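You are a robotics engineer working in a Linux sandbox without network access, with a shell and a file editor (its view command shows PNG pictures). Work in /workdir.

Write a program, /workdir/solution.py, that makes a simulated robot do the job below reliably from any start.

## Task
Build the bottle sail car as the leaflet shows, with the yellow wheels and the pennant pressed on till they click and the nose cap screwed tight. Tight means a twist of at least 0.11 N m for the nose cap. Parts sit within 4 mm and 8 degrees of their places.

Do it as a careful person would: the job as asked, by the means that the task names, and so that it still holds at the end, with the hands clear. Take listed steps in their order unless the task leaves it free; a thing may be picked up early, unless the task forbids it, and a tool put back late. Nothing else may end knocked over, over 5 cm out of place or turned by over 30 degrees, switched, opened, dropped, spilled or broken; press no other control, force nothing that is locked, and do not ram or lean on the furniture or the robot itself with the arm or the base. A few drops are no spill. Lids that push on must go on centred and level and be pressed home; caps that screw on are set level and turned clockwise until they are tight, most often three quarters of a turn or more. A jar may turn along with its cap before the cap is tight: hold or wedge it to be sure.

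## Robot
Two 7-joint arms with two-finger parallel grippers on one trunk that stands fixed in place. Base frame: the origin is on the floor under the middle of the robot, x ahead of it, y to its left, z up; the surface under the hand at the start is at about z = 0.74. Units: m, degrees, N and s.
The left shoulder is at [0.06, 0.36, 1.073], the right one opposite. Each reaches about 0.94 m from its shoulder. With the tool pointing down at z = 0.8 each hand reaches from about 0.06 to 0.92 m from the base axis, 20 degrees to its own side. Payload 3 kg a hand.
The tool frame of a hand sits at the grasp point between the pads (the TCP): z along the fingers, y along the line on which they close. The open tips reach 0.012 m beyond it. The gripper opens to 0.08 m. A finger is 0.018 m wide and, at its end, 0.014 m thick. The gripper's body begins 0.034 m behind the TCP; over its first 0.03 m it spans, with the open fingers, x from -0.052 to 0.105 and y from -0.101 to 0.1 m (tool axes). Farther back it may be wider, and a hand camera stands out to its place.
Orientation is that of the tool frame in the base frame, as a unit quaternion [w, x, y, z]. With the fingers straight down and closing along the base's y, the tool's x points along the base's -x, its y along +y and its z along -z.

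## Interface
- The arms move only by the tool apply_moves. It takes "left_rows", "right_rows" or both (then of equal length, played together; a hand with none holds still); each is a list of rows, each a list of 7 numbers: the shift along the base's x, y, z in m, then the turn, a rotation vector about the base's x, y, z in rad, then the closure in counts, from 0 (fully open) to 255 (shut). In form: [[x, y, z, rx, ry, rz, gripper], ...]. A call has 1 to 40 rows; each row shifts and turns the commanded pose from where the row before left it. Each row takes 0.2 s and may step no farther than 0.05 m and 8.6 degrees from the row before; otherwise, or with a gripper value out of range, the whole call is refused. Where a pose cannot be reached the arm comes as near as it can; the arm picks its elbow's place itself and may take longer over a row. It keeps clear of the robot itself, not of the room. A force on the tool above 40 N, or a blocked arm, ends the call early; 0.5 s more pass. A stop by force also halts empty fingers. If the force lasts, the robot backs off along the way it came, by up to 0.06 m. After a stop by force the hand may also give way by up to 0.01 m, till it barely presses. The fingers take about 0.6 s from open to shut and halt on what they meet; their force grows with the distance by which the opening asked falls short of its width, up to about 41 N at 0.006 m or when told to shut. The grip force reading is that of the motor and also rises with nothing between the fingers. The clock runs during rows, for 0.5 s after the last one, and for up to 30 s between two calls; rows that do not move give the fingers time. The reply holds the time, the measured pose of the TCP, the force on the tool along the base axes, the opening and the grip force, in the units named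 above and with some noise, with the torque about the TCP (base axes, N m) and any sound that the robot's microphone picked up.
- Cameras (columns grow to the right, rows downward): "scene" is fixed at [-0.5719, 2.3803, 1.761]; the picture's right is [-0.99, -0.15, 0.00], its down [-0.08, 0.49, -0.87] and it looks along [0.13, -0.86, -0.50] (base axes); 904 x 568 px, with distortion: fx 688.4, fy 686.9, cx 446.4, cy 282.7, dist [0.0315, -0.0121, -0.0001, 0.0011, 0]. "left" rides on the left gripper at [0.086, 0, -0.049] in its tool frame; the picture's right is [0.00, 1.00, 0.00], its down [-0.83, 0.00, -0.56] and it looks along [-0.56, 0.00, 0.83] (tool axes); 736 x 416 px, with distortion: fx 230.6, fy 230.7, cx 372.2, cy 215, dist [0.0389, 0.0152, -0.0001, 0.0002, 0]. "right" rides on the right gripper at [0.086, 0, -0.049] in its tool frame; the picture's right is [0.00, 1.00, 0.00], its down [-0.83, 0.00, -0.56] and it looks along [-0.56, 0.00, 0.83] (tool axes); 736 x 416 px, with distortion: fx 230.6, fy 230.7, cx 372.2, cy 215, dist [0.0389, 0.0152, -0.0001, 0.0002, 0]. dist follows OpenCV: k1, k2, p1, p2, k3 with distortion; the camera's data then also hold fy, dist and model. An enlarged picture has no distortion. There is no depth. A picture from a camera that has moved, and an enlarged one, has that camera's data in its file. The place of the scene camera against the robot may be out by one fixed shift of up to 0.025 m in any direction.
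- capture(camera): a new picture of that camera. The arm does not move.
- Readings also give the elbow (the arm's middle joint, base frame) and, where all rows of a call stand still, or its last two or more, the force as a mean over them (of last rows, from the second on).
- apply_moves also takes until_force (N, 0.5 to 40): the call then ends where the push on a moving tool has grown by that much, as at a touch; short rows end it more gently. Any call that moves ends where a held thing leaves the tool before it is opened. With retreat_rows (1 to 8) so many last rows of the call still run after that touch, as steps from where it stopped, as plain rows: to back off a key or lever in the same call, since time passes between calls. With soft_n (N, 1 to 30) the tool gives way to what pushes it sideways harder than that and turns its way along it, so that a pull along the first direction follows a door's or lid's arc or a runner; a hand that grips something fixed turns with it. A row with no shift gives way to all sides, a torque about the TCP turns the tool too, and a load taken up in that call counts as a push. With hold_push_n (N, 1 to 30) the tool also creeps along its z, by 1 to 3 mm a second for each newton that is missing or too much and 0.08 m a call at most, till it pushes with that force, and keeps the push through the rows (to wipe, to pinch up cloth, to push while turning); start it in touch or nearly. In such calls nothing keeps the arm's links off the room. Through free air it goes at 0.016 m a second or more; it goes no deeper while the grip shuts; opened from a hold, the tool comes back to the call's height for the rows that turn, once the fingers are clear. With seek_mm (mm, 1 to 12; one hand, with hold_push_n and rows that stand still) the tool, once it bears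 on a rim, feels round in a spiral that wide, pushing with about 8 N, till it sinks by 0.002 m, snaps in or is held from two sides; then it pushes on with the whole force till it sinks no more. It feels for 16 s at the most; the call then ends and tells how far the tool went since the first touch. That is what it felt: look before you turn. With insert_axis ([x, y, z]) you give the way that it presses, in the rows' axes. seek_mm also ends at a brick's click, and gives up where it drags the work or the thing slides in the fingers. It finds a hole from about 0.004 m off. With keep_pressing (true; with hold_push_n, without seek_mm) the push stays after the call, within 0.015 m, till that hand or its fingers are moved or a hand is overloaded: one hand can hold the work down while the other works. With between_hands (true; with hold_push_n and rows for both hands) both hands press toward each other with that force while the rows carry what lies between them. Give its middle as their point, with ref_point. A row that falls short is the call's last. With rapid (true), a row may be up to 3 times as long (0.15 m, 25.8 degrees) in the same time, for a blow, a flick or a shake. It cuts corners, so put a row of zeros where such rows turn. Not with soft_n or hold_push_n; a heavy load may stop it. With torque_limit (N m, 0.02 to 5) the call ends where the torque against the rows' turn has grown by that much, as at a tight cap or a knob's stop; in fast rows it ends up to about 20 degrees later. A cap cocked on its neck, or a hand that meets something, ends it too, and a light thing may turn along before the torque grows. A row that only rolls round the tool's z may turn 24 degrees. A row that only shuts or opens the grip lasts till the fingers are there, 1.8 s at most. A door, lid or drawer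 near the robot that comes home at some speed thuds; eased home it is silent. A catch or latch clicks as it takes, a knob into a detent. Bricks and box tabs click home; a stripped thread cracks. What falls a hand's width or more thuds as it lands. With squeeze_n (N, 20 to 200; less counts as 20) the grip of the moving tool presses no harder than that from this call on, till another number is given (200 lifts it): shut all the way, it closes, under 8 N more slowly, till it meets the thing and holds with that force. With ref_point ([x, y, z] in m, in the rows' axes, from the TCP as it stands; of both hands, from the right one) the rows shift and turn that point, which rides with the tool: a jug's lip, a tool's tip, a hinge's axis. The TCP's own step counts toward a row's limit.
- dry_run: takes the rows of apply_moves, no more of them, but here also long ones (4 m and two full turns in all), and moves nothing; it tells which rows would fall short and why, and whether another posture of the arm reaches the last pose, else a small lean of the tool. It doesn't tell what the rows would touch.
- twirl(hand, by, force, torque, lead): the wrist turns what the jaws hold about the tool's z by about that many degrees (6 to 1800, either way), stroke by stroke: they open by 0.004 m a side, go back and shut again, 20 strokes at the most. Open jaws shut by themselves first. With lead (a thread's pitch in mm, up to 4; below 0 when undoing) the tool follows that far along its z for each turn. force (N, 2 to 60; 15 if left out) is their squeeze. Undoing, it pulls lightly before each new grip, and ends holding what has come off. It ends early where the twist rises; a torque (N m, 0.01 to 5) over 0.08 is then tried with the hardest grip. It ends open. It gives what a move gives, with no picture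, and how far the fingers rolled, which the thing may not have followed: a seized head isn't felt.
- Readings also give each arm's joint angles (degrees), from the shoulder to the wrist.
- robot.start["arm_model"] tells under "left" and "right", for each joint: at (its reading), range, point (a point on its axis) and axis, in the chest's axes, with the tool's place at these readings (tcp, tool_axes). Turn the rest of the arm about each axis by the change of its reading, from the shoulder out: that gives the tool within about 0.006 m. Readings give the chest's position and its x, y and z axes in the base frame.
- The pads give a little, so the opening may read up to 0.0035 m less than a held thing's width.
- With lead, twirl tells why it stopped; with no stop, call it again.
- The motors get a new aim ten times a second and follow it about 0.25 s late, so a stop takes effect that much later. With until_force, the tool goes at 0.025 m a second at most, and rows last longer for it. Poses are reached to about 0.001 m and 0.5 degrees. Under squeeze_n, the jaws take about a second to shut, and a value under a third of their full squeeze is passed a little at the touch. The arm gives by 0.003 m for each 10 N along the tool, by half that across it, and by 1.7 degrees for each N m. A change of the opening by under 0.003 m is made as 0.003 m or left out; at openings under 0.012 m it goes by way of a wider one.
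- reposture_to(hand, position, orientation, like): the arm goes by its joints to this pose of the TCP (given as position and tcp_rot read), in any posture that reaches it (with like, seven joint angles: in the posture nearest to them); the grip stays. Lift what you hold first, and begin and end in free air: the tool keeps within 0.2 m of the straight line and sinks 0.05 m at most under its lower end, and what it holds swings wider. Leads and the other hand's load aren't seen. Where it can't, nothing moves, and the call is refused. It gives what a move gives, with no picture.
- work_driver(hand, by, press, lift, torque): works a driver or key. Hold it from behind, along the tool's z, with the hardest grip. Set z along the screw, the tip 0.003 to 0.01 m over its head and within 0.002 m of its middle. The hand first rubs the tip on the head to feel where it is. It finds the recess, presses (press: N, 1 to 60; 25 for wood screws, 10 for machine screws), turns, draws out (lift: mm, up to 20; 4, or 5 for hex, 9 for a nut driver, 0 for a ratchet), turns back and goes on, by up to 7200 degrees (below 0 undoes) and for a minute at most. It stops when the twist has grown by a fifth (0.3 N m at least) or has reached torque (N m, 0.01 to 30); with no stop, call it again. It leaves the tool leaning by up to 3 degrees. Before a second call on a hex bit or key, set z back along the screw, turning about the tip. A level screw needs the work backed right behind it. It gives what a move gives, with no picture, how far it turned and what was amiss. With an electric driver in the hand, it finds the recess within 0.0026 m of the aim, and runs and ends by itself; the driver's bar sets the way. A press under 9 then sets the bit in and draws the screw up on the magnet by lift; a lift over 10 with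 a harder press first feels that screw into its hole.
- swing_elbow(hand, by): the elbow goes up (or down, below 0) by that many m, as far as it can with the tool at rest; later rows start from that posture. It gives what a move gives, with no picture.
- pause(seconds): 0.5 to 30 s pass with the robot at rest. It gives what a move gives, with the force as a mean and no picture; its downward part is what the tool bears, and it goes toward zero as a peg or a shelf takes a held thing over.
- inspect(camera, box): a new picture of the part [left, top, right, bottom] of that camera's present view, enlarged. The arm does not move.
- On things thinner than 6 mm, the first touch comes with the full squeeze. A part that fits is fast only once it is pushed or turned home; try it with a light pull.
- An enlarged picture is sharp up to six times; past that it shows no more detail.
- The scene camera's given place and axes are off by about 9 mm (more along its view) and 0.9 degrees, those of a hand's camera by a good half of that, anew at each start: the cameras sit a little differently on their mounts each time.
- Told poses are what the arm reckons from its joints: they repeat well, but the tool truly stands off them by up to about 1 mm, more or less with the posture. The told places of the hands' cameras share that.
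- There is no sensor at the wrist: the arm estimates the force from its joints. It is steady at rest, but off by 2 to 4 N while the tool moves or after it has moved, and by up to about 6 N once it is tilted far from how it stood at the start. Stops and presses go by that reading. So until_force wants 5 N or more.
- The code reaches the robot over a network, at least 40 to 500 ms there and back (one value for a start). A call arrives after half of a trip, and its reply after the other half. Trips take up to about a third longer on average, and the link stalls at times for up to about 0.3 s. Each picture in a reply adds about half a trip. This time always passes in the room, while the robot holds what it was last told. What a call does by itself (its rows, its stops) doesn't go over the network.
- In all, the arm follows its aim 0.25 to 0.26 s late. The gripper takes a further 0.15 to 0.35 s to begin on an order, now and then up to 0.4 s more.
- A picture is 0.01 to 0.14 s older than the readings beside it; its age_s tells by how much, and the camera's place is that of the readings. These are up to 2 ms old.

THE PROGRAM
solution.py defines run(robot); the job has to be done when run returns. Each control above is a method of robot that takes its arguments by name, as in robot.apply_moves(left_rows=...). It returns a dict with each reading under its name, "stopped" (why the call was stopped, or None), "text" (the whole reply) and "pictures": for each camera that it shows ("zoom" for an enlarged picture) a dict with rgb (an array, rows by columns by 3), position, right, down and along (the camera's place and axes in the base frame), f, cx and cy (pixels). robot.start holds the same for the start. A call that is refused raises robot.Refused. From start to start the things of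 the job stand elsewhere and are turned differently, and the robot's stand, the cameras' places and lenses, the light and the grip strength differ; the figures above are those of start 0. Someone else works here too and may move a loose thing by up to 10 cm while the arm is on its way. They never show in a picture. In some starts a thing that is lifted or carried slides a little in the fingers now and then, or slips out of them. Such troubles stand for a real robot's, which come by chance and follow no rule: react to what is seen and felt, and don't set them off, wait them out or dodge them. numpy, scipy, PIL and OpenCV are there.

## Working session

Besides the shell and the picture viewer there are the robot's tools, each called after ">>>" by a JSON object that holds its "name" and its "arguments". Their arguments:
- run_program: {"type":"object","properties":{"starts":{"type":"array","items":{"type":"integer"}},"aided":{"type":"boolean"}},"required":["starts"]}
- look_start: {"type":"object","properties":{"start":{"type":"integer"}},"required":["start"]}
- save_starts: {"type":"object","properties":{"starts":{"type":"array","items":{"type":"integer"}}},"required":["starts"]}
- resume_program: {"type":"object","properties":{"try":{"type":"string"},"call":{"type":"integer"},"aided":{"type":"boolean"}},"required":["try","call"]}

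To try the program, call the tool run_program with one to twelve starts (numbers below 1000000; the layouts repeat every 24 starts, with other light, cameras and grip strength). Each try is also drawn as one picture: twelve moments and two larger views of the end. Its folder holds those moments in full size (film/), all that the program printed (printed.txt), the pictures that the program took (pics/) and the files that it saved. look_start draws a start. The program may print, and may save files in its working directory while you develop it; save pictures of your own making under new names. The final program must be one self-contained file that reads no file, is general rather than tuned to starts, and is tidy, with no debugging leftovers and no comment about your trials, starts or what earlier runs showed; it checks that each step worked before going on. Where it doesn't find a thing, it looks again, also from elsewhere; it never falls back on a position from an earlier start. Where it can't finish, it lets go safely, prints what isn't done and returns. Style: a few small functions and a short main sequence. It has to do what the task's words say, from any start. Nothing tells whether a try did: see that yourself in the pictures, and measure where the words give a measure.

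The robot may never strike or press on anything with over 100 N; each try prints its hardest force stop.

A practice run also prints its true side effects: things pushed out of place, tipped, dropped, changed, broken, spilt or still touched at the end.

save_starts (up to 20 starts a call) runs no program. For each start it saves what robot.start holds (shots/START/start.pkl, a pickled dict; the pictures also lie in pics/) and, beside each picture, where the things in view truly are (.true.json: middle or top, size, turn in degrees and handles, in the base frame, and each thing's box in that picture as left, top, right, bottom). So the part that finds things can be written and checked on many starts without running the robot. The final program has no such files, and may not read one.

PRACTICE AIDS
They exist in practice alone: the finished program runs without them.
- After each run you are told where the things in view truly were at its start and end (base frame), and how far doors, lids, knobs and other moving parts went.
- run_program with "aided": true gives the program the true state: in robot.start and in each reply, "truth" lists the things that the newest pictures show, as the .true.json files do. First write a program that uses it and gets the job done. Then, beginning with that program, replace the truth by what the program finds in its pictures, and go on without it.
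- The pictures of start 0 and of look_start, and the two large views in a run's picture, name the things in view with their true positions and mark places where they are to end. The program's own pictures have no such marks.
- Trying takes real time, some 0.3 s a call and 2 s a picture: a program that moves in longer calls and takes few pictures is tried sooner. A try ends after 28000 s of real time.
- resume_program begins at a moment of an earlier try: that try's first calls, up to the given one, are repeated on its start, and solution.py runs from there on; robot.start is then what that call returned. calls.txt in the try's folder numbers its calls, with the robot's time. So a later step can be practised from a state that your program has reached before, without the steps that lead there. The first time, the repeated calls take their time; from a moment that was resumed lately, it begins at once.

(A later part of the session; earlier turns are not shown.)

View /tmp/m.png

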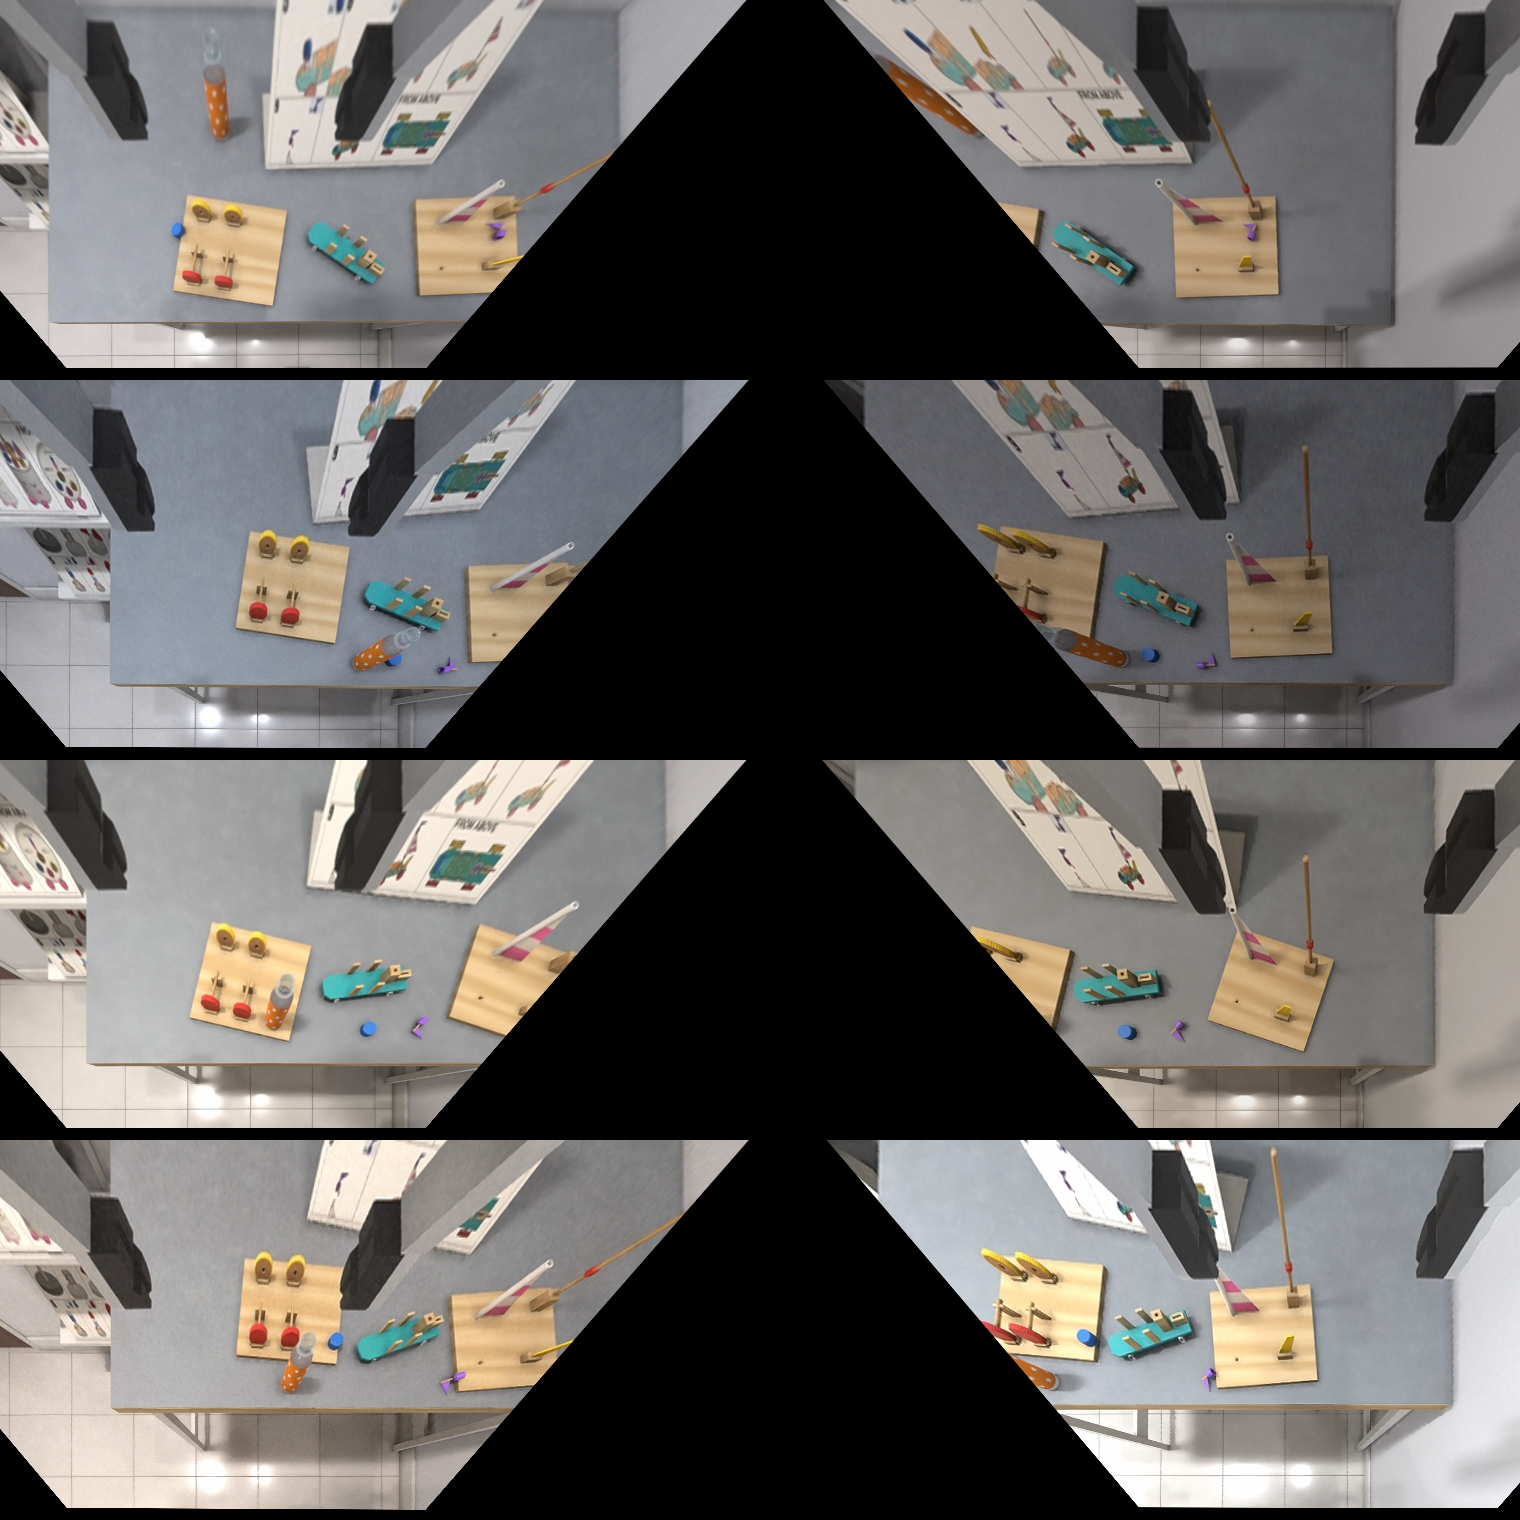

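```bash
cd /workdir && ls && wc -l src/* && cat src/a_geometry.py src/b_parts.py
```

```text
at.sh
dev.py
devlib.py
e4.py
e5.py
e6.py
e7.py
e8.py
e9.py
ed.py
fake.py
lib.py
meas.py
mk.py
mke.sh
mont.py
old
pics
replay.py
runs
shots
solution.py
src
start0
sv.py
t1.py
t2.py
t3.py
t4.py
t5.py
t6.py
truths.py
tw.py
  144 src/a_geometry.py
  157 src/b_parts.py
  213 src/c_vision.py
  184 src/d_arms.py
  325 src/e_planning.py
   62 src/f_measuring.py
  120 src/g_finding.py
   98 src/h_handling.py
  108 src/i_assembly.py
 1411 total
"""Builds the bottle sail car of the leaflet with two arms.

Lengths are in mm and angles in degrees; a pose is a 4 x 4 matrix. Every part has a
model made of convex solids. The models are fitted to the hand cameras' pictures to
find the parts, and they are what the arms keep clear of.
"""
import collections
import functools
import itertools

import cv2
import numpy as np
from scipy.spatial import ConvexHull, cKDTree
from scipy.spatial.transform import Rotation


class Trouble(Exception):
    """A step did not go as planned."""


# ---------------------------------------------------------------- poses

def shift(x=0.0, y=0.0, z=0.0):
    pose = np.eye(4)
    pose[:3, 3] = x, y, z
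    return pose


def screw(motion):
    """The pose made of a shift (first three numbers) and a rotation vector (last three)."""
    pose = shift(*motion[:3])
    pose[:3, :3] = cv2.Rodrigues(np.radians(np.array(motion[3:], float)))[0]
    return pose


def turn(x=0.0, y=0.0, z=0.0):
    return screw([0, 0, 0, x, y, z])


def inv(pose):
    return np.linalg.inv(pose)


def place_of(pose):
    return pose[..., :3, 3]


def moved(pose, points):
    return np.asarray(points, float) @ pose[:3, :3].T + pose[:3, 3]


def unit(vector):
    return np.asarray(vector, float) / np.linalg.norm(vector)


def step_between(start, end):
    """The shift and the rotation vector, in base axes, that lead from one pose to another."""
    rotation = Rotation.from_matrix(end[:3, :3] @ start[:3, :3].T).as_rotvec(degrees=True)
    return np.r_[place_of(end) - place_of(start), rotation]


def gap_between(start, end):
    """How far apart two poses are: distance and angle."""
    return np.linalg.norm(step_between(start, end).reshape(2, 3), axis=1)


def stepped(pose, step):
    return shift(*place_of(pose)) @ screw(step) @ shift(*-place_of(pose)) @ pose


def line(start, end, length=45.0, angle=8.0):
    """Evenly spaced poses after start, up to end."""
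    count = max(1, int(np.ceil(max(gap_between(start, end) / (length, angle)))))
    return [stepped(start, step_between(start, end) * (i + 1) / count) for i in range(count)]


def swung(pose, axis, direction, pivot=None):
    """The pose turned the shortest way, so that its own axis points along a direction."""
    rotation = Rotation.align_vectors([direction], [pose[:3, :3] @ axis])[0]
    about = shift(*(place_of(pose) if pivot is None else pivot))
    return about @ turn(*rotation.as_rotvec(degrees=True)) @ inv(about) @ pose


def heading(vector):
    return np.degrees(np.arctan2(vector[1], vector[0]))


def angle_between(a, b):
    return np.degrees(np.arccos(np.clip(unit(a) @ unit(b), -1, 1)))


X, Y, Z = np.eye(3)
DOWN = turn(y=180)


# ---------------------------------------------------------------- shapes

class Solid:
    """A convex body of one colour."""

    def __init__(self, corners, colour=None, pose=np.eye(4)):
        self.corners, self.colour = moved(pose, corners), colour
        self.hull = ConvexHull(self.corners)
        self.planes = np.unique(self.hull.equations.round(5), axis=0)

    def skin(self, spacing):
        """Points spread over the surface."""
        points = []
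        for a, b, c in self.corners[self.hull.simplices]:
            n = int(max(np.linalg.norm([b - a, c - a, c - b], axis=1)) / spacing) + 1
            i, j = np.triu_indices(n + 1)
            points.append(a + np.outer(i / n, b - a) + np.outer((j - i) / n, c - a))
        points = np.vstack(points)
        return points[np.unique((points / spacing).round(), axis=0, return_index=True)[1]]

    def distance(self, points):
        """How far the points lie outside (never more than they truly do)."""
        return (points @ self.planes[:, :3].T + self.planes[:, 3]).max(axis=-1)

    def hides(self, eye, points):
        """Which of the points lie behind this solid, seen from the eye."""
        at_eye = self.planes[:, :3] @ eye + self.planes[:, 3] + 0.2
        slope = (points - eye) @ self.planes[:, :3].T + 1e-9
        crossing = -at_eye / slope
        enters = np.where(slope < 0, crossing, 0).max(axis=1)
        return enters < np.where(slope > 0, crossing, 1).min(axis=1).clip(max=1)


def box(xs, ys, zs, colour=None, pose=np.eye(4)):
    return Solid(list(itertools.product(xs, ys, zs)), colour, pose)


def slab(outline, zs, colour=None, pose=np.eye(4)):
    return Solid([(x, y, z) for x, y in outline for z in zs], colour, pose)


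def lathe(profile, colour=None, pose=np.eye(4), sides=32):
    """A body turned about z from a profile of (radius, z) pairs."""
    angles = np.linspace(0, 2 * np.pi, sides, endpoint=False)
    return Solid([(r * np.cos(a), r * np.sin(a), z) for r, z in profile for a in angles], colour, pose)


def rod(radius, z0, z1, colour=None, pose=np.eye(4), sides=32):
    return lathe([(radius, z0), (radius, z1)], colour, pose, sides)


# ---------------------------------------------------------------- parts

TABLE = 740.0
UPRIGHT = turn(x=90)


class Kind:
    """What is known of a part in advance, in its own frame.

    shape    its solids; colour is the one it is looked for by
    stops    the directions that may point up when it is set down
    falls    those that may point up besides when it has fallen
    pinches  where it can be gripped: middle, direction of closing, width
    stand    the direction that points up in its holder on a parts board
    holder   the solids of that holder
    spins    whether it is round about its z
    """

    def __init__(self, name, colour, shape, stops, falls=(), pinches=(), stand=None, holder=None, spins=False):
        self.name, self.colour, self.shape = name, colour, shape
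        self.stops, self.rests = stops, [*stops, *falls]
        self.pinches, self.stand, self.spins = pinches, stand, spins
        self.holder = holder and Kind(name + " holder", None, holder, [])
        self.corners = np.vstack([solid.corners for solid in shape])
        self.spot = np.vstack([solid.corners for solid in shape if solid.colour == colour]).mean(axis=0)
        self.middle = (self.corners.min(axis=0) + self.corners.max(axis=0)) / 2
        self.radius = np.linalg.norm(self.corners - self.middle, axis=1).max()
        self.skin = np.vstack([solid.skin(max(2.5, self.radius / 22)) for solid in shape])

    def resting(self, up, yaw, place):
        """The pose in which it rests with its middle above a place."""
        pose = turn(z=yaw) @ swung(np.eye(4), up, Z)
        return shift(*(place - np.r_[moved(pose, self.middle)[:2], moved(pose, self.corners)[:, 2].min()])) @ pose


def chassis_shape():
    deck = [(x, side * y) for x, y in ((-100, 15.8), (-84, 27.8), (99.8, 27.8)) for side in (-1, 1)]
    shape = [slab(deck, (5.2, 10), "teal"),
             box((38, 60), (-11, 11), (10, 36.1), "wood"), rod(4, 36.1, 36.2, "dark", shift(49)),
             box((68, 99), (-8, 8), (10, 22.1), "wood"), box((73.3, 93.7), (-2.2, 2.2), (22.1, 22.2), "dark")]
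    for x, side in itertools.product((-34, 14), (-1, 1)):
        shape.append(box((x - 7.8, x + 7.8), (22.7 * side, 27.7 * side), (10, 35.8), "wood"))
    return shape + [rod(6.2, -30, 30, "bright", shift(x) @ UPRIGHT, 16) for x in (-66, 66)]


def sail_shape():
    stripes = [slab([(6.4, z), (69 - 0.72 * z, z), (55.3 - 0.72 * z, z + 19), (6.4, z + 19)], (-1, 1), colour, UPRIGHT)
               for z, colour in ((4, "pink"), (23, "white"), (42, "pink"), (61, "white"))]
    return stripes + [rod(6.6, 0, 92, "white"), rod(4.3, 92, 92.1, "dark")]


def lid(radius, height, colour, filling="crease"):
    """A bottle cap, with the edge of its top, and its underside."""
    return [lathe([(radius, 0), (radius, height - 1), (radius - 1, height)], colour),
            rod(radius - 1, height, height + 0.1, "crease"), rod(radius - 1.5, -0.1, 0, filling)]


POCKET = [box((15, 21), (-19, 19), (-6, 18))]
CHASSIS = Kind("chassis", "teal", chassis_shape(), [Z], [Y, -Y, -Z],
               [((49, 0, 27), X, 22), ((49, 0, 27), Y, 22), ((-34, 0, 27), Y, 56), ((14, 0, 27), Y, 56),
                ((-10, 25, 28), X, 64), ((-10, -25, 28), X, 64)])
AXLE = Kind("axle", "red", lid(21, 12, "red", "wood") + [lathe([(3, 0), (3, -71), (1.8, -72)], "wood", sides=16)],
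            [(-1, 0, 0.26), -Z], [], [((0, 0, 6), Y, 42)],
            stand=-X, holder=POCKET + [box((-2, 21), (-13, 13), (-59, -51))], spins=True)
WHEEL = Kind("yellow wheel", "yellow", lid(21, 12, "yellow", "wood") + [rod(3.6, -0.2, 0, "dark")],
             [Z, -Z, -X], [], [((0, 0, 6), Y, 42)], stand=-X, holder=POCKET, spins=True)
BOTTLE = Kind("bottle", "orange",
              [rod(22, 8, 87.5, "orange"), lathe([(18, 0), (21.5, 4), (21.5, 8)]),
               lathe([(22.1, 87.5), (21, 93), (12.5, 106)], "white"),
               rod(16.5, 106, 108, "bright"), rod(12.7, 108, 125, "bright")],
              [Z, -X], [], [((0, 0, 120), Y, 26), ((0, 0, 47), Y, 44)], spins=True)
CAP = Kind("cap", "blue", lid(16.2, 13, "blue"),
           [Z, -X], [-Z], [((0, 0, 7), Y, 32), ((0, 0, 11), Y, 32)], spins=True)
FIN = Kind("fin", "yellow",
           [slab([(-13.3, 0), (16, 0), (30.3, 38), (14.7, 38)], (-2, 2), "yellow", UPRIGHT),
            box((-9.8, 9.8), (-2, 2), (-12, 0), "yellow")],
           [Y, -Y], [], [((17, 0, 26), Y, 4), ((11, 0, 19), (0.88, 0, -0.47), 25)],
           stand=Z, holder=[box((-17.5, 17.5), (-9, 9), (-12, 0)), box((-126, -112), (-10, 6), (-12, -3))])
MAST = Kind("mast", "red", [lathe([(3.8, 0), (3.8, 174), (3, 175)], "wood", sides=16), rod(7.3, 59, 66.5, "red")],
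            [(-1, 0, 0.03)], [(-1, 0, -0.06)], [((0, 0, 160), Y, 7.6), ((0, 0, 90), Y, 7.6)],
            stand=Z, holder=[rod(17, 0, 26, sides=8)], spins=True)
SAIL = Kind("sail", "pink", sail_shape(), [(-0.09, 1, 0), (-0.09, -1, 0)], [],
            [((0, 0, 80), Y, 13), ((0, 0, 90), X, 13)], stand=Z, holder=[rod(4, 0, 26, sides=8)])
PENNANT = Kind("pennant", "purple",
               [lathe([(8, 0), (8, 15), (5, 18)], "purple"), rod(2, 18, 40, "wood", sides=16),
                slab([(2.3, 23.2), (34, 31.3), (2.3, 39.2)], (-1, 1), "purple", UPRIGHT)],
               [(-0.2, 1, 0), (-0.2, -1, 0), Z], [X],
               [((0, 0, 8), closing, 16) for closing in ((1, 0.2, 0), (1, -0.2, 0), Y)])
BOARD = Kind("parts board", "wood", [box((-125, 125), (-120, 120), (0, 9), "wood")], [Z])
BOARD.skin = BOARD.skin[(np.abs(BOARD.skin[:, :2]) > (124, 119)).any(axis=1)]  # its top counts as floor
LEAFLET = Kind("leaflet", "paper",
               [slab([(-10, 0), (10, 0), (146, 272), (126, 272)], (-222, 222), "paper", UPRIGHT)], [Z])


def pointing(place, towards, tilt, camera_over=True):
    """A tool pose that leans out of the vertical towards a heading."""
    return shift(*place) @ turn(z=towards) @ turn(y=-tilt) @ DOWN @ turn(z=180 * camera_over)


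# A seat is where a part belongs: its pose on a base part, and how far it slides to get there. The tool that
# brings it and the one that holds the base are given in the chassis' frame: x aft, y to the yellow side, z up.
Seat = collections.namedtuple("Seat", "kind base pose stroke side tool hold", defaults=(None, None, None))
BY_POSTS = pointing((-10, 30, 33), -90, 40)
SEATS = {
    **{f"{end} axle": Seat(AXLE, "chassis", shift(x, -30.5) @ turn(x=90), 72,
                           "left", pointing((x, -42, 5), 90, 35), BY_POSTS)
       for end, x in (("front", -66), ("rear", 66))},
    **{f"{end} wheel": Seat(WHEEL, f"{end} axle", shift(z=-62) @ turn(x=180), 10,
                            "right", pointing((x, 44, 4), -90, 55), pointing((x, -44, 4), 90, 55))
       for end, x in (("rear", 66), ("front", -66))},
    "bottle": Seat(BOTTLE, "chassis", shift(37, 0, 32) @ turn(y=-90), 26),
    "cap": Seat(CAP, "bottle", shift(z=114), 11,
                "left", pointing((-92, 0, 36), 0, 55), pointing((-9, 0, 35), 180, 25, False)),
    "fin": Seat(FIN, "chassis", shift(83.5, 0, 22), 12),
    "mast": Seat(MAST, "chassis", shift(49, 0, 10), 26),
    "sail": Seat(SAIL, "mast", shift(z=66.5), 108.5),
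    "pennant": Seat(PENNANT, "mast", shift(z=162), 13)}


class Thing:
    """A part in the room. It may ride on a carrier: a hand or another part."""

    def __init__(self, kind, pose):
        self.kind, self.carrier, self.offset = kind, None, pose

    @property
    def pose(self):
        return self.offset if self.carrier is None else self.carrier.pose @ self.offset

    @pose.setter
    def pose(self, pose):
        self.offset = pose if self.carrier is None else inv(self.carrier.pose) @ pose

    @property
    def middle(self):
        return moved(self.pose, self.kind.middle)

    @property
    def corners(self):
        return moved(self.pose, self.kind.corners)

    def ride(self, carrier):
        pose = self.pose
        self.carrier = carrier
        self.pose = pose

    def rides(self, carrier):
        return self.carrier is carrier or isinstance(self.carrier, Thing) and self.carrier.rides(carrier)

    @property
    def skin(self):
        return moved(self.pose, self.kind.skin)

    def bodies(self):
        return [(solid, self.pose) for solid in self.kind.shape]
```

```bash
cd /workdir && cat src/c_vision.py src/f_measuring.py
```

```text
# ---------------------------------------------------------------- seeing

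# colour: hue, the hue's half range, least and greatest saturation
COLOURS = {"teal": (184, 20, 0.3, 2), "wood": (36, 17, 0.2, 0.62), "paper": (0, 999, -1, 0.17), "red": (0, 13, 0.4, 2),
           "yellow": (48, 9, 0.56, 2), "pink": (338, 14, 0.35, 2), "purple": (272, 22, 0.25, 2),
           "orange": (22, 9, 0.6, 2), "blue": (216, 15, 0.32, 2), "white": (0, 999, -1, 0.17)}
TABLE_TINT = np.array([0.475, 0.5, 0.54])


def likeness(rgb, colour):
    """How well pixels match a colour, from 0 to 1. "dark" and "bright" are judged along each row."""
    hue, saturation, value = cv2.split(cv2.cvtColor(rgb, cv2.COLOR_RGB2HSV))
    if colour in ("dark", "bright"):
        low, high = value.min(axis=1, keepdims=True), value.max(axis=1, keepdims=True)
        return (high - value if colour == "dark" else value - low) / (high - low + 0.03)
    if colour not in COLOURS:
        return np.full_like(value, 0.5)
    middle, half, least, greatest = COLOURS[colour]
    margins = [(half - np.abs((hue - middle + 180) % 360 - 180)) / 6, (saturation - least) / 0.1,
               (greatest - saturation) / 0.1, (value - 0.62) / 0.1 if colour == "paper" else (value - 0.07) / 0.04]
    return np.prod(np.clip(np.add(margins, 0.5), 0, 1), axis=0)


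class View:
    """A picture without distortion, its camera, and the solids that may block the view."""

    def __init__(self, picture, mount=np.eye(4), gains=np.ones(3), blockers=()):
        self.rgb = (picture["rgb"] * gains / 255).astype(np.float32)
        self.told = shift(*1000 * np.array(picture["position"]))
        self.told[:3, :3] = Rotation.from_matrix(
            np.c_[picture["right"], picture["down"], picture["along"]]).as_matrix()
        self.camera = self.mounted = self.told @ mount
        self.f, self.centre = picture["f"], np.array([picture["cx"], picture["cy"]])
        self.blockers = list(blockers)
        self.masks = {}

    def pixels(self, points):
        local = moved(inv(self.camera), points)
        return self.f * local[..., :2] / local[..., 2:].clip(min=5) + self.centre

    def scale(self, points):
        """Pixels to the mm at these points."""
        return self.f / moved(inv(self.camera), points)[..., 2].clip(min=5)

    def ray(self, pixel):
        return self.camera[:3, :3] @ np.r_[(np.array(pixel) - self.centre) / self.f, 1]

    def at_height(self, pixel, z):
        eye, ray = place_of(self.camera), self.ray(pixel)
        return eye + ray * (z - eye[2]) / min(ray[2], -1e-3)

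    def within(self, pixels, border=0):
        return ((pixels > border) & (pixels < np.array(self.rgb.shape[1::-1]) - 1 - border)).all(axis=-1)

    def mask(self, colour):
        if colour not in self.masks:
            self.masks[colour] = likeness(self.rgb, colour)
        return self.masks[colour]

    def sample(self, image, points):
        return cv2.remap(image, self.pixels(points).astype(np.float32), None, cv2.INTER_LINEAR)

    def paint(self, bodies, shrink, colour=None):
        """A shrunk picture that is 1 where the bodies would show, or where they would show a colour."""
        canvas = np.zeros(np.array(self.rgb.shape[:2]) // shrink, np.float32)
        shapes = [(moved(pose, solid.corners), solid.colour) for solid, pose in bodies if solid.colour != "crease"]
        for corners, own in sorted(shapes, key=lambda s: -np.linalg.norm(s[0].mean(axis=0) - place_of(self.camera))):
            hull = cv2.convexHull((16 * ((self.pixels(corners) + 0.5) / shrink - 0.5)).astype(np.int32))
            cv2.fillConvexPoly(canvas, hull, float(colour in (None, own)), shift=4)
        return canvas

    def hidden(self, points, bodies):
        """Which of the points lie behind one of the bodies, given as (solid, pose)."""
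        hidden = np.zeros(len(points), bool)
        pixels = self.pixels(points)
        for solid, pose in bodies:
            spread = self.pixels(moved(pose, solid.corners))
            near = ((pixels > spread.min(axis=0)) & (pixels < spread.max(axis=0))).all(axis=1) & ~hidden
            if near.any():
                back = inv(pose)
                hidden[near] = solid.hides(moved(back, place_of(self.camera)), moved(back, points[near]))
        return hidden


def outline(view, solid, pose):
    """Points on a solid's outline in a view (in its own frame), and the outward normals there."""
    pixels = view.pixels(moved(pose, solid.corners))
    ring = cv2.convexHull(pixels.astype(np.float32), returnPoints=False)[:, 0]
    ring = np.r_[ring, ring[0]]
    sides = np.diff(pixels[ring], axis=0)
    lengths = np.linalg.norm(sides, axis=1) + 1e-9
    ends = np.cumsum(lengths)
    along = np.linspace(0, ends[-1], int(np.clip(ends[-1] / 5, 12, 200)), endpoint=False) + 0.01
    side = np.searchsorted(ends, along).clip(max=len(ends) - 1)
    rest = ((ends[side] - along) / lengths[side])[:, None]
    points = solid.corners[ring[side]] * rest + solid.corners[ring[side + 1]] * (1 - rest)
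    return points, sides[side][:, ::-1] * (1, -1) / lengths[side, None]


def find_edges(view, pixels, normals, colour, reach):
    """The likeliest edge of that colour along each normal, within reach pixels: offset and strength."""
    stride = max(1.0, reach / 24)
    offsets = np.arange(-int(reach / stride) - 4, int(reach / stride) + 5) * stride
    grid = pixels[:, None] + offsets[:, None] * normals[:, None]
    tangents = normals[:, None, ::-1] * (1, -1)
    rows = sum(cv2.remap(view.rgb, (grid + k * tangents).astype(np.float32), None, cv2.INTER_LINEAR,
                         borderMode=cv2.BORDER_REPLICATE) for k in (-1.5, 0, 1.5)) / 3
    like, tone = likeness(rows, colour), np.sqrt(rows)
    slope = np.linalg.norm(tone[:, 5:-3] - tone[:, 3:-5], axis=2)
    inside = np.maximum(like[:, :-8], like[:, 2:-6])
    outside = np.minimum(like[:, 8:], like[:, 6:-2])
    strength = slope / (slope + 0.06) * (0.12 + inside) * (1.2 - outside) / 1.34
    if colour == "orange":  # the stars on the label have edges too
        strength *= 1 - 0.8 * np.maximum.accumulate(like[:, :7:-1], axis=1)[:, ::-1]
    peaks = (slope[:, 1:-1] >= slope[:, :-2]) & (slope[:, 1:-1] >= slope[:, 2:])
    offsets = offsets[5:-5]
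    best = (strength[:, 1:-1] * peaks * np.exp(-0.7 * (offsets / reach) ** 2)).argmax(axis=1)
    index = np.arange(len(best))
    before, peak, after = (slope[index, best + k] for k in range(3))
    fraction = np.clip(0.5 * (after - before) / (2 * peak - before - after + 1e-6), -0.5, 0.5)
    return offsets[best] + fraction * stride, strength[index, best + 1] * peaks[index, best]


class Match:
    """The visible outline of a thing in a view, paired with the edges found within reach (mm) of it."""

    def __init__(self, view, thing, reach, bodies):
        solids, pose = [solid for solid in thing.kind.shape if solid.colour], thing.pose
        points, normals = zip(*(outline(view, solid, pose) for solid in solids))
        colours = np.repeat([solid.colour for solid in solids], [len(p) for p in points])
        points, normals = np.vstack(points), np.vstack(normals)
        world = moved(pose, points)
        seen = view.within(view.pixels(world), 6)
        if seen.any():
            seen[seen] = ~view.hidden(world[seen], view.blockers + bodies)
        self.view, self.thing = view, thing
        self.points, self.normals, self.colours = points[seen], normals[seen], colours[seen]
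        self.scale = float(np.median(view.scale(world)))
        pixels = view.pixels(world[seen])
        self.offsets, self.strengths = np.zeros((2, len(pixels)))
        for colour in set(self.colours):
            some = self.colours == colour
            self.offsets[some], self.strengths[some] = find_edges(
                view, pixels[some], self.normals[some], colour, max(3.0, reach * self.scale))
        self.found = pixels + self.offsets[:, None] * self.normals
        self.slack = max(0.5, 0.2 * self.scale, 0.3 * reach * self.scale)
        self.weights = 120 * self.strengths / max(len(pixels), 60)

    def misses(self):
        """How far the outline now lies from the edges, in units of the slack."""
        away = self.view.pixels(moved(self.thing.pose, self.points)) - self.found
        return (away * self.normals).sum(axis=1) / self.slack

    def support(self):
        """How much of the outline lies right on an edge, strong edges counting most."""
        near = np.exp(-(self.offsets / self.slack) ** 2 / 4)
        return (self.strengths ** 0.5 * near).sum() / max(len(near), 60)

    def hits(self):
        """For each point of the outline, in the thing's main colour if that shows: does it lie on an edge?"""
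        on_edge = (np.abs(self.offsets) < max(1.2, 0.6 * self.scale)) & (self.strengths > 0.2)
        main = self.colours == self.thing.kind.colour
        return on_edge[main] if main.sum() >= 12 else on_edge


def robust_step(misses, slopes, weights, guess):
    """The change of a guess that cuts the misses most; far ones count for little and the guess is kept small."""
    step = np.zeros_like(guess)
    for softness in np.geomspace(9, 1, 15):
        trust = slopes.T * weights / (1 + (misses + slopes @ step) ** 2 / softness)
        step = -np.linalg.solve(trust @ slopes + np.eye(len(guess)), trust @ misses + guess)
    return step


def fit(doubts, views, scene, reaches, loose=(), play=(2, 0.25)):
    """Moves things to where they fit the views best. Tells the support, and for each thing its share of hits.

    doubts gives for each thing a frame, and by how much it may be off along and about that frame's axes.
    Edges are sought within each of the reaches in turn; a later search has to do clearly better to count.
    The cameras of the loose views may all be off by one same motion, of about play (mm, degrees).
    """
    starts = [(thing.offset, thing.offset @ inv(thing.pose) @ about, size) for thing, (about, size) in doubts.items()]

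    def misses(guess, matches=()):
        motions = guess.reshape(-1, 6)
        for thing, (offset, about, size), motion in zip(doubts, starts, motions):
            thing.offset = about @ screw(motion * size) @ inv(about) @ offset
        for view in loose:
            view.camera = view.mounted @ screw(motions[-1] * np.repeat(play, 3))
        return np.concatenate([[]] + [match.misses() for match in matches])

    def search(reach):
        guess = np.zeros(6 * (len(doubts) + bool(loose)))
        for share in (1, 1, 0.6, 0.35, 0.2, 0.1, 0):
            misses(guess)
            bodies = [body for thing in {*scene, *doubts} for body in thing.bodies()]
            matches = [Match(view, thing, max(1.0, reach * share), bodies) for view in views for thing in doubts]
            if share:
                now, weights = misses(guess, matches), np.concatenate([match.weights for match in matches])
                slopes = np.array([misses(guess + nudge, matches) - now for nudge in 0.01 * np.eye(len(guess))]).T
                guess = guess + robust_step(now, slopes / 0.01, weights, guess)
        return sum(match.support() for match in matches), guess, matches

    best = search(reaches[0])
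    for reach in reaches[1:]:
        support, *rest = search(reach)
        if support > 1.08 * best[0]:
            best = support, *rest
    misses(best[1])
    hits = [np.concatenate([match.hits() for match in best[2] if match.thing is thing]) for thing in doubts]
    return best[0], [each.sum() / max(len(each), 15) for each in hits]


# ---------------------------------------------------------------- measuring

RESTING, LEANING = np.array([8, 8, 1, 0.7, 0.7, 10]), np.array([8, 8, 5, 10, 10, 10])
PLAY = {AXLE: [0.25, 0.25, 3, 0.3, 0.3, 0], BOTTLE: [0.5, 0.5, 2, 0.5, 0.5, 0], MAST: [0.2, 0.2, 0.5, 1, 1, 0]}


def family(thing):
    """A thing and the parts that it rides on."""
    return [thing] + (family(thing.carrier) if isinstance(thing.carrier, Thing) else [])


def doubt(thing):
    """A frame, and how far a thing may be off along and about its axes."""
    if thing.carrier is None:
        return shift(*thing.middle), RESTING
    if isinstance(thing.carrier, Hand):
        return thing.carrier.pose, np.array([4, 1, 4, 2, 6, 2])
    return thing.pose, np.array(PLAY.get(thing.kind, [0.3, 0.3, 1, 0.5, 0.5, 1]))


def measure(hands, things, points=None, needed=1):
    """Fits things to a new picture from each of the hands. So many of them as are needed have to be found."""
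    views = [hand.view(things[0].corners if points is None else points) for hand in hands]
    _, scores = fit({thing: doubt(thing) for thing in things}, views, hands[0].cell.things, (2, 5, 12), views[1:])
    for thing, score in zip(things[:needed], scores):
        if score < 0.4:
            raise Trouble(f"the {thing.kind.name} is not where it was")


def calibrate(hand, thing):
    """Finds how the camera sits on the hand, from several views of a thing that stays put."""
    views = []
    for distance in (320, 300, 280, 170, 150):
        if take_vantage(hand, thing.middle, distance, avoid=[place_of(view.camera) for view in views], targets=[thing]):
            views.append(hand.view(thing.corners))
    for reach in (12, 3):
        _, (score,) = fit({thing: doubt(thing)}, views, hand.cell.things, [reach], views, (4, 0.5))
        for view in views:
            view.mounted = view.camera
    if len(views) < 4 or score < 0.6:
        raise Trouble(f"the {hand.side} camera could not be calibrated")
    hand.mount = inv(views[0].told) @ views[0].camera


def misfit(thing, pose):
    """How far a thing is from a pose: distance and angle, leaving aside any spin that doesn't show."""
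    return gap_between(thing.pose, spun_like(thing.kind, pose, thing.pose))


def spun_like(kind, pose, model):
    """A pose that is as good as the given one and turned as nearly as can be like the model."""
    if not kind.spins:
        return pose
    turned = swung(model, Z, pose[:3, 2])
    return shift(*place_of(pose) - place_of(turned)) @ turned


def tool_for(thing, pose, near):
    """The tool's pose, near a given one, that brings a held thing into a pose."""
    return spun_like(thing.kind, pose, near @ thing.offset) @ inv(thing.offset)
```

```bash
cd /workdir && cat src/g_finding.py t6.py sv.py
```

```text
# ---------------------------------------------------------------- finding

KIT = [BOARD, BOARD, CHASSIS, BOTTLE, SAIL, AXLE, AXLE, WHEEL, WHEEL, MAST, FIN, CAP, PENNANT]


def lattice(*ranges):
    return np.stack(np.meshgrid(*ranges, indexing="ij"), axis=-1)


def balance(hand):
    """Sets a camera's gains so that the table's top has its own tint and a middling brightness."""
    view = hand.view()
    rgb = view.sample(view.rgb, lattice(range(600, 1000, 8), hand.eye[1] + np.arange(-300, 300, 8), [TABLE]))
    rgb = rgb[np.ptp(rgb, axis=-1) < 0.3 * rgb.max(axis=-1)]
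    hand.gains = hand.gains * TABLE_TINT / np.median(rgb, axis=0)


def find_table(cell, views):
    """Finds the table's near edge and its ends by the strip of wood along that edge."""
    ys, best = np.arange(-1100, 1100, 10.0), 0
    for yaw in np.arange(-8, 8.1, 0.5):
        grid = moved(turn(z=yaw), lattice(np.arange(380, 720, 2.0), ys, [TABLE - 6])[:, :, 0])
        rgb = np.array([view.sample(view.rgb, grid) for view in views])
        warmth = (rgb[..., 0] - rgb[..., 2]) / (rgb.sum(axis=-1) + 0.05)
        strip = (warmth - np.maximum(np.roll(warmth, 7, axis=1), np.roll(warmth, -7, axis=1))).max(axis=0)
        strip = np.max([np.roll(strip, k, axis=0) for k in range(-2, 3)], axis=0).clip(0, 0.05)
        row = strip.sum(axis=1).argmax()
        if strip[row].sum() > best:
            best, run = strip[row].sum(), np.cumsum(strip[row] - 0.012)
            last = (run - np.minimum.accumulate(run)).argmax()
            first = run[:last + 1].argmin()
            cell.table = turn(z=yaw) @ shift(380 + 2 * row, (ys[first] + ys[last]) / 2)
            cell.table_half = (ys[last] - ys[first]) / 2


def find_leaflet(views):
    """The leaflet: a slanting sheet that is brighter than the table round it."""
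    sheet = np.array([(z / 2, y, z) for z in (8, 40, 80) for y in range(-200, 201, 25)])
    around = np.array([(-10, y, 0) for y in range(-200, 201, 25)]
                      + [(z / 2, y, z) for z in range(10, 90, 10) for y in (-222, 222)])
    best = 0, None
    for yaw in range(-40, 41, 3):
        places = lattice(range(650, 1250, 8), range(-400, 400, 10), [TABLE]).reshape(-1, 1, 3)
        scores = sum(sign * view.sample(view.mask("paper"), places + moved(turn(z=yaw), points)).mean(axis=1)
                     for view in views for sign, points in ((1, sheet), (-1, around)))
        if scores.max() > best[0]:
            best = scores.max(), shift(*places[scores.argmax(), 0]) @ turn(z=yaw)
    return [Thing(LEAFLET, best[1])] if best[0] > 0.4 else []


def evidence(cell, view, colour, shrink):
    """How pixels speak for (up to 0.5) or against a colour; 0 where hands or known things account for them."""
    known = [body for thing in cell.things for body in thing.bodies() if body[0].colour in (colour, "paper")]
    covered = cv2.dilate(view.paint(view.blockers + known, shrink), np.ones((3, 3)), iterations=1 + (shrink == 1))
    return (cv2.resize(view.mask(colour), covered.shape[::-1], interpolation=cv2.INTER_AREA) - 0.5) * (1 - covered)


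def patches(cell, views, colour):
    """The places on the table where a colour shows, the largest first, each with the hand that saw it."""
    found = []
    for hand, view in zip(cell.hands, views):
        shown = (evidence(cell, view, colour, 1) > 0).astype(np.uint8)
        _, _, stats, middles = cv2.connectedComponentsWithStats(shown)
        for size, middle in zip(stats[1:, cv2.CC_STAT_AREA], middles[1:]):
            place = view.at_height(middle, TABLE + 25)
            if size > 3 and min(cell.inset(place)) > -20 and place[0] < 1100:
                found.append((size, hand, place))
    return [each[1:] for each in sorted(found, key=lambda each: -each[0])]


def guesses(cell, thing, view, place):
    """Poses in which a thing would account for the colour seen round a place, each after how well it does."""
    kind, shrink, found = thing.kind, 4, []
    pad = int(min(0.4 * kind.radius + 8, 45) * view.scale(place) / shrink) + 1
    seen, pixel = np.pad(evidence(cell, view, kind.colour, shrink), pad), view.pixels(place)
    by_board = (cell.floor(place + 70 * np.r_[np.eye(3), -np.eye(3)]) > TABLE).any()

    def stood(rest, yaw, pixel):
        height = moved(rest, kind.spot)[2] - cell.floor(moved(rest, kind.middle))
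        spot = view.at_height(pixel, cell.floor(view.at_height(pixel, TABLE + 4 + height)) + height)
        return shift(*spot) @ turn(z=yaw) @ shift(*-moved(rest, kind.spot)) @ rest

    for up in kind.rests + [kind.stand] * bool(kind.holder and by_board):
        rest = settled(cell, thing, swung(np.eye(4), up, Z))
        for yaw in range(0, 1 if kind.spins and abs(up[2]) == 1 else 180 if kind is BOARD else 360, 15):
            thing.pose = stood(rest, yaw, pixel)
            shape = view.paint([body for each in cell.group(thing) for body in each.bodies()], shrink, kind.colour)
            _, score, _, corner = cv2.minMaxLoc(cv2.matchTemplate(seen, shape, cv2.TM_CCORR))
            found.append((score, stood(rest, yaw, pixel + shrink * (np.array(corner) - pad))))
    return sorted(found, key=lambda each: -each[0])


def recognise(cell, thing, hand, place):
    """Takes a close look at a place. If the thing is there, gives it its pose and tells so."""
    views = [hand.view(place, 1.4 * thing.kind.radius + 10)]
    found, likely, fitted = guesses(cell, thing, views[0], place), [], []
    for score, thing.pose in [each for each in found[:30] if each[0] > max(1, 0.6 * found[0][0])]:
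        likely.append((Match(views[0], thing, 3, thing.bodies()).support() * score ** 0.5, thing.pose))
    if not likely:
        return False
    likely.sort(key=lambda each: -each[0])
    thing.pose = likely[0][1]
    if hand.other.sees(thing.middle):
        views.append(hand.other.view(thing.corners, 20))
    for (_, thing.pose), (size, favour) in itertools.product(likely[:3], ((RESTING, 1), (LEANING, 0.92))):
        support, (score,) = fit({thing: (shift(*thing.middle), size)}, views, cell.things, (3, 10), views[1:])
        fitted.append((support * favour, score, thing.pose))
    _, score, thing.pose = max(fitted, key=lambda each: each[0])
    return score > 0.5


def find(cell, thing, views):
    """Looks for a thing in both hands' pictures of the table, and takes note of it and of its holder."""
    kind = thing.kind
    if any(recognise(cell, thing, hand, place) for hand, place in patches(cell, views, kind.colour)[:4]):
        cell.things.append(thing)
        if kind.holder and cell.floor(thing.middle) > TABLE and angle_between(thing.pose[2, :3], kind.stand) < 8:
            cell.things.append(Thing(kind.holder, swung(thing.pose, kind.stand, Z)))
# offline finder test on overview pictures with emulated zoom
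from sv import *
import sys,truths
fit.quiet=True
class FH:
    def __init__(s,p,b): s.p,s.b,s.gains=p,b,np.ones(3); s.v=View(p); s.eye=place_of(s.v.camera); s.n=0
    def sees(s,pt): return s.v.within(s.v.pixels(pt),20)
    def view(s,points=None,margin=12):
        p=dict(s.p); s.n+=1
        if points is not None:
            pts=np.atleast_2d(points); px=s.v.pixels(np.vstack([pts+margin*s.v.camera[:3,i]*k for i in (0,1) for k in(1,-1)])).clip(0,(736,416))
            size=np.array([736,416]); z=1/max(1/6,*np.ptp(px,axis=0)/size); mid=((px.min(0)+px.max(0))/2).clip(size/2/z,size-size/2/z); o=mid-size/2/z
            p['rgb']=cv2.warpAffine(p['rgb'],np.array([[z,0,-z*o[0]],[0,z,-z*o[1]]]),(736,416),flags=cv2.INTER_CUBIC); p['f']*=z; p['cx']=(p['cx']-o[0])*z; p['cy']=(p['cy']-o[1])*z
        return View(p,np.eye(4),s.gains,s.b)
def mkcell(pics):
    c=Cell.__new__(Cell); c.things=[]; c.built={}; c.hands=[FH(*x) for x in pics[:2]]; c.hands[0].other,c.hands[1].other=c.hands[::-1]
    for h in c.hands: balance(h)
    return c
if __name__=='__main__':
  ims=[]
  for n in map(int,sys.argv[2:]):
    c=mkcell((survey_pics if sys.argv[1]=='s' else shot_pics)(n)); V=[h.view() for h in c.hands]; t0=time.time()
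    find_table(c,V); c.things+=find_leaflet(V)
    w=mkcell.__class__ and Cell.__new__(Cell); truth_world(w,truths.load(n))
    print(n,'table',six(c.table)[[0,1,5]],c.table_half,'leaflet',[step_between([t for t in w.things if t.kind is LEAFLET][0].pose,l.pose)[[0,1,5]] for l in c.things],'%.1fs'%(time.time()-t0))
    if '-' not in sys.argv[1]:
        for k in KIT: find(c,Thing(k,np.eye(4)),V)
        s=''
        for t in w.things:
            if t.kind.colour and t.kind is not LEAFLET:
                m=sorted(c.all(t.kind),key=lambda u:np.linalg.norm(u.middle-t.middle))
                d,a=(np.linalg.norm(m[0].middle-t.middle),misfit(m[0],t.pose)[1]) if m else (999,999)
                if t.kind is BOARD: a=abs((a+45)%90-45)
                if d>14 or a>8: s+=f' {t.kind.name}({d:.0f},{a:.0f})'
        print('   ',s,'%.1fs'%(time.time()-t0),sum(h.n for h in c.hands))
    ims+=[draw(v,[t for t in c.things if t.kind.colour],[]) for v in V]
  out(ims)
from replay import *
def undist(p):
    K=np.array([[p['f'],0,p['cx']],[0,p.get('fy',p['f']),p['cy']],[0,0,1]]); K2=K.copy(); K2[1,1]=p['f']
    q=dict(p); q['rgb']=cv2.undistort(p['rgb'],K,np.array(p['dist']),None,K2); return q
def pose_of(r,side):
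    T=shift(*1000*np.array(r[side+'_position'])); T[:3,:3]=Rotation.from_quat(np.roll(r[side+'_tcp_rot'],-1)).as_matrix(); return T
def blockers(L,R,side):
    return [(s,h) for h in (L,R) for s in fingers(80)]+[(s,R if side=='left' else L) for s in HAND_BODY]
def survey_pics(n):
    S=pickle.load(open(f'/workdir/runs/011_start{n}/survey.pkl','rb')); return [(p,blockers(l,r,side)) for side,l,r,p in S[0]]
def shot_pics(n):
    r=pickle.load(open(f'/workdir/shots/{n}/start.pkl','rb')); L,R=pose_of(r,'left'),pose_of(r,'right')
    return [(undist(r['pictures'][s]),blockers(L,R,s)) for s in ('left','right')]
```

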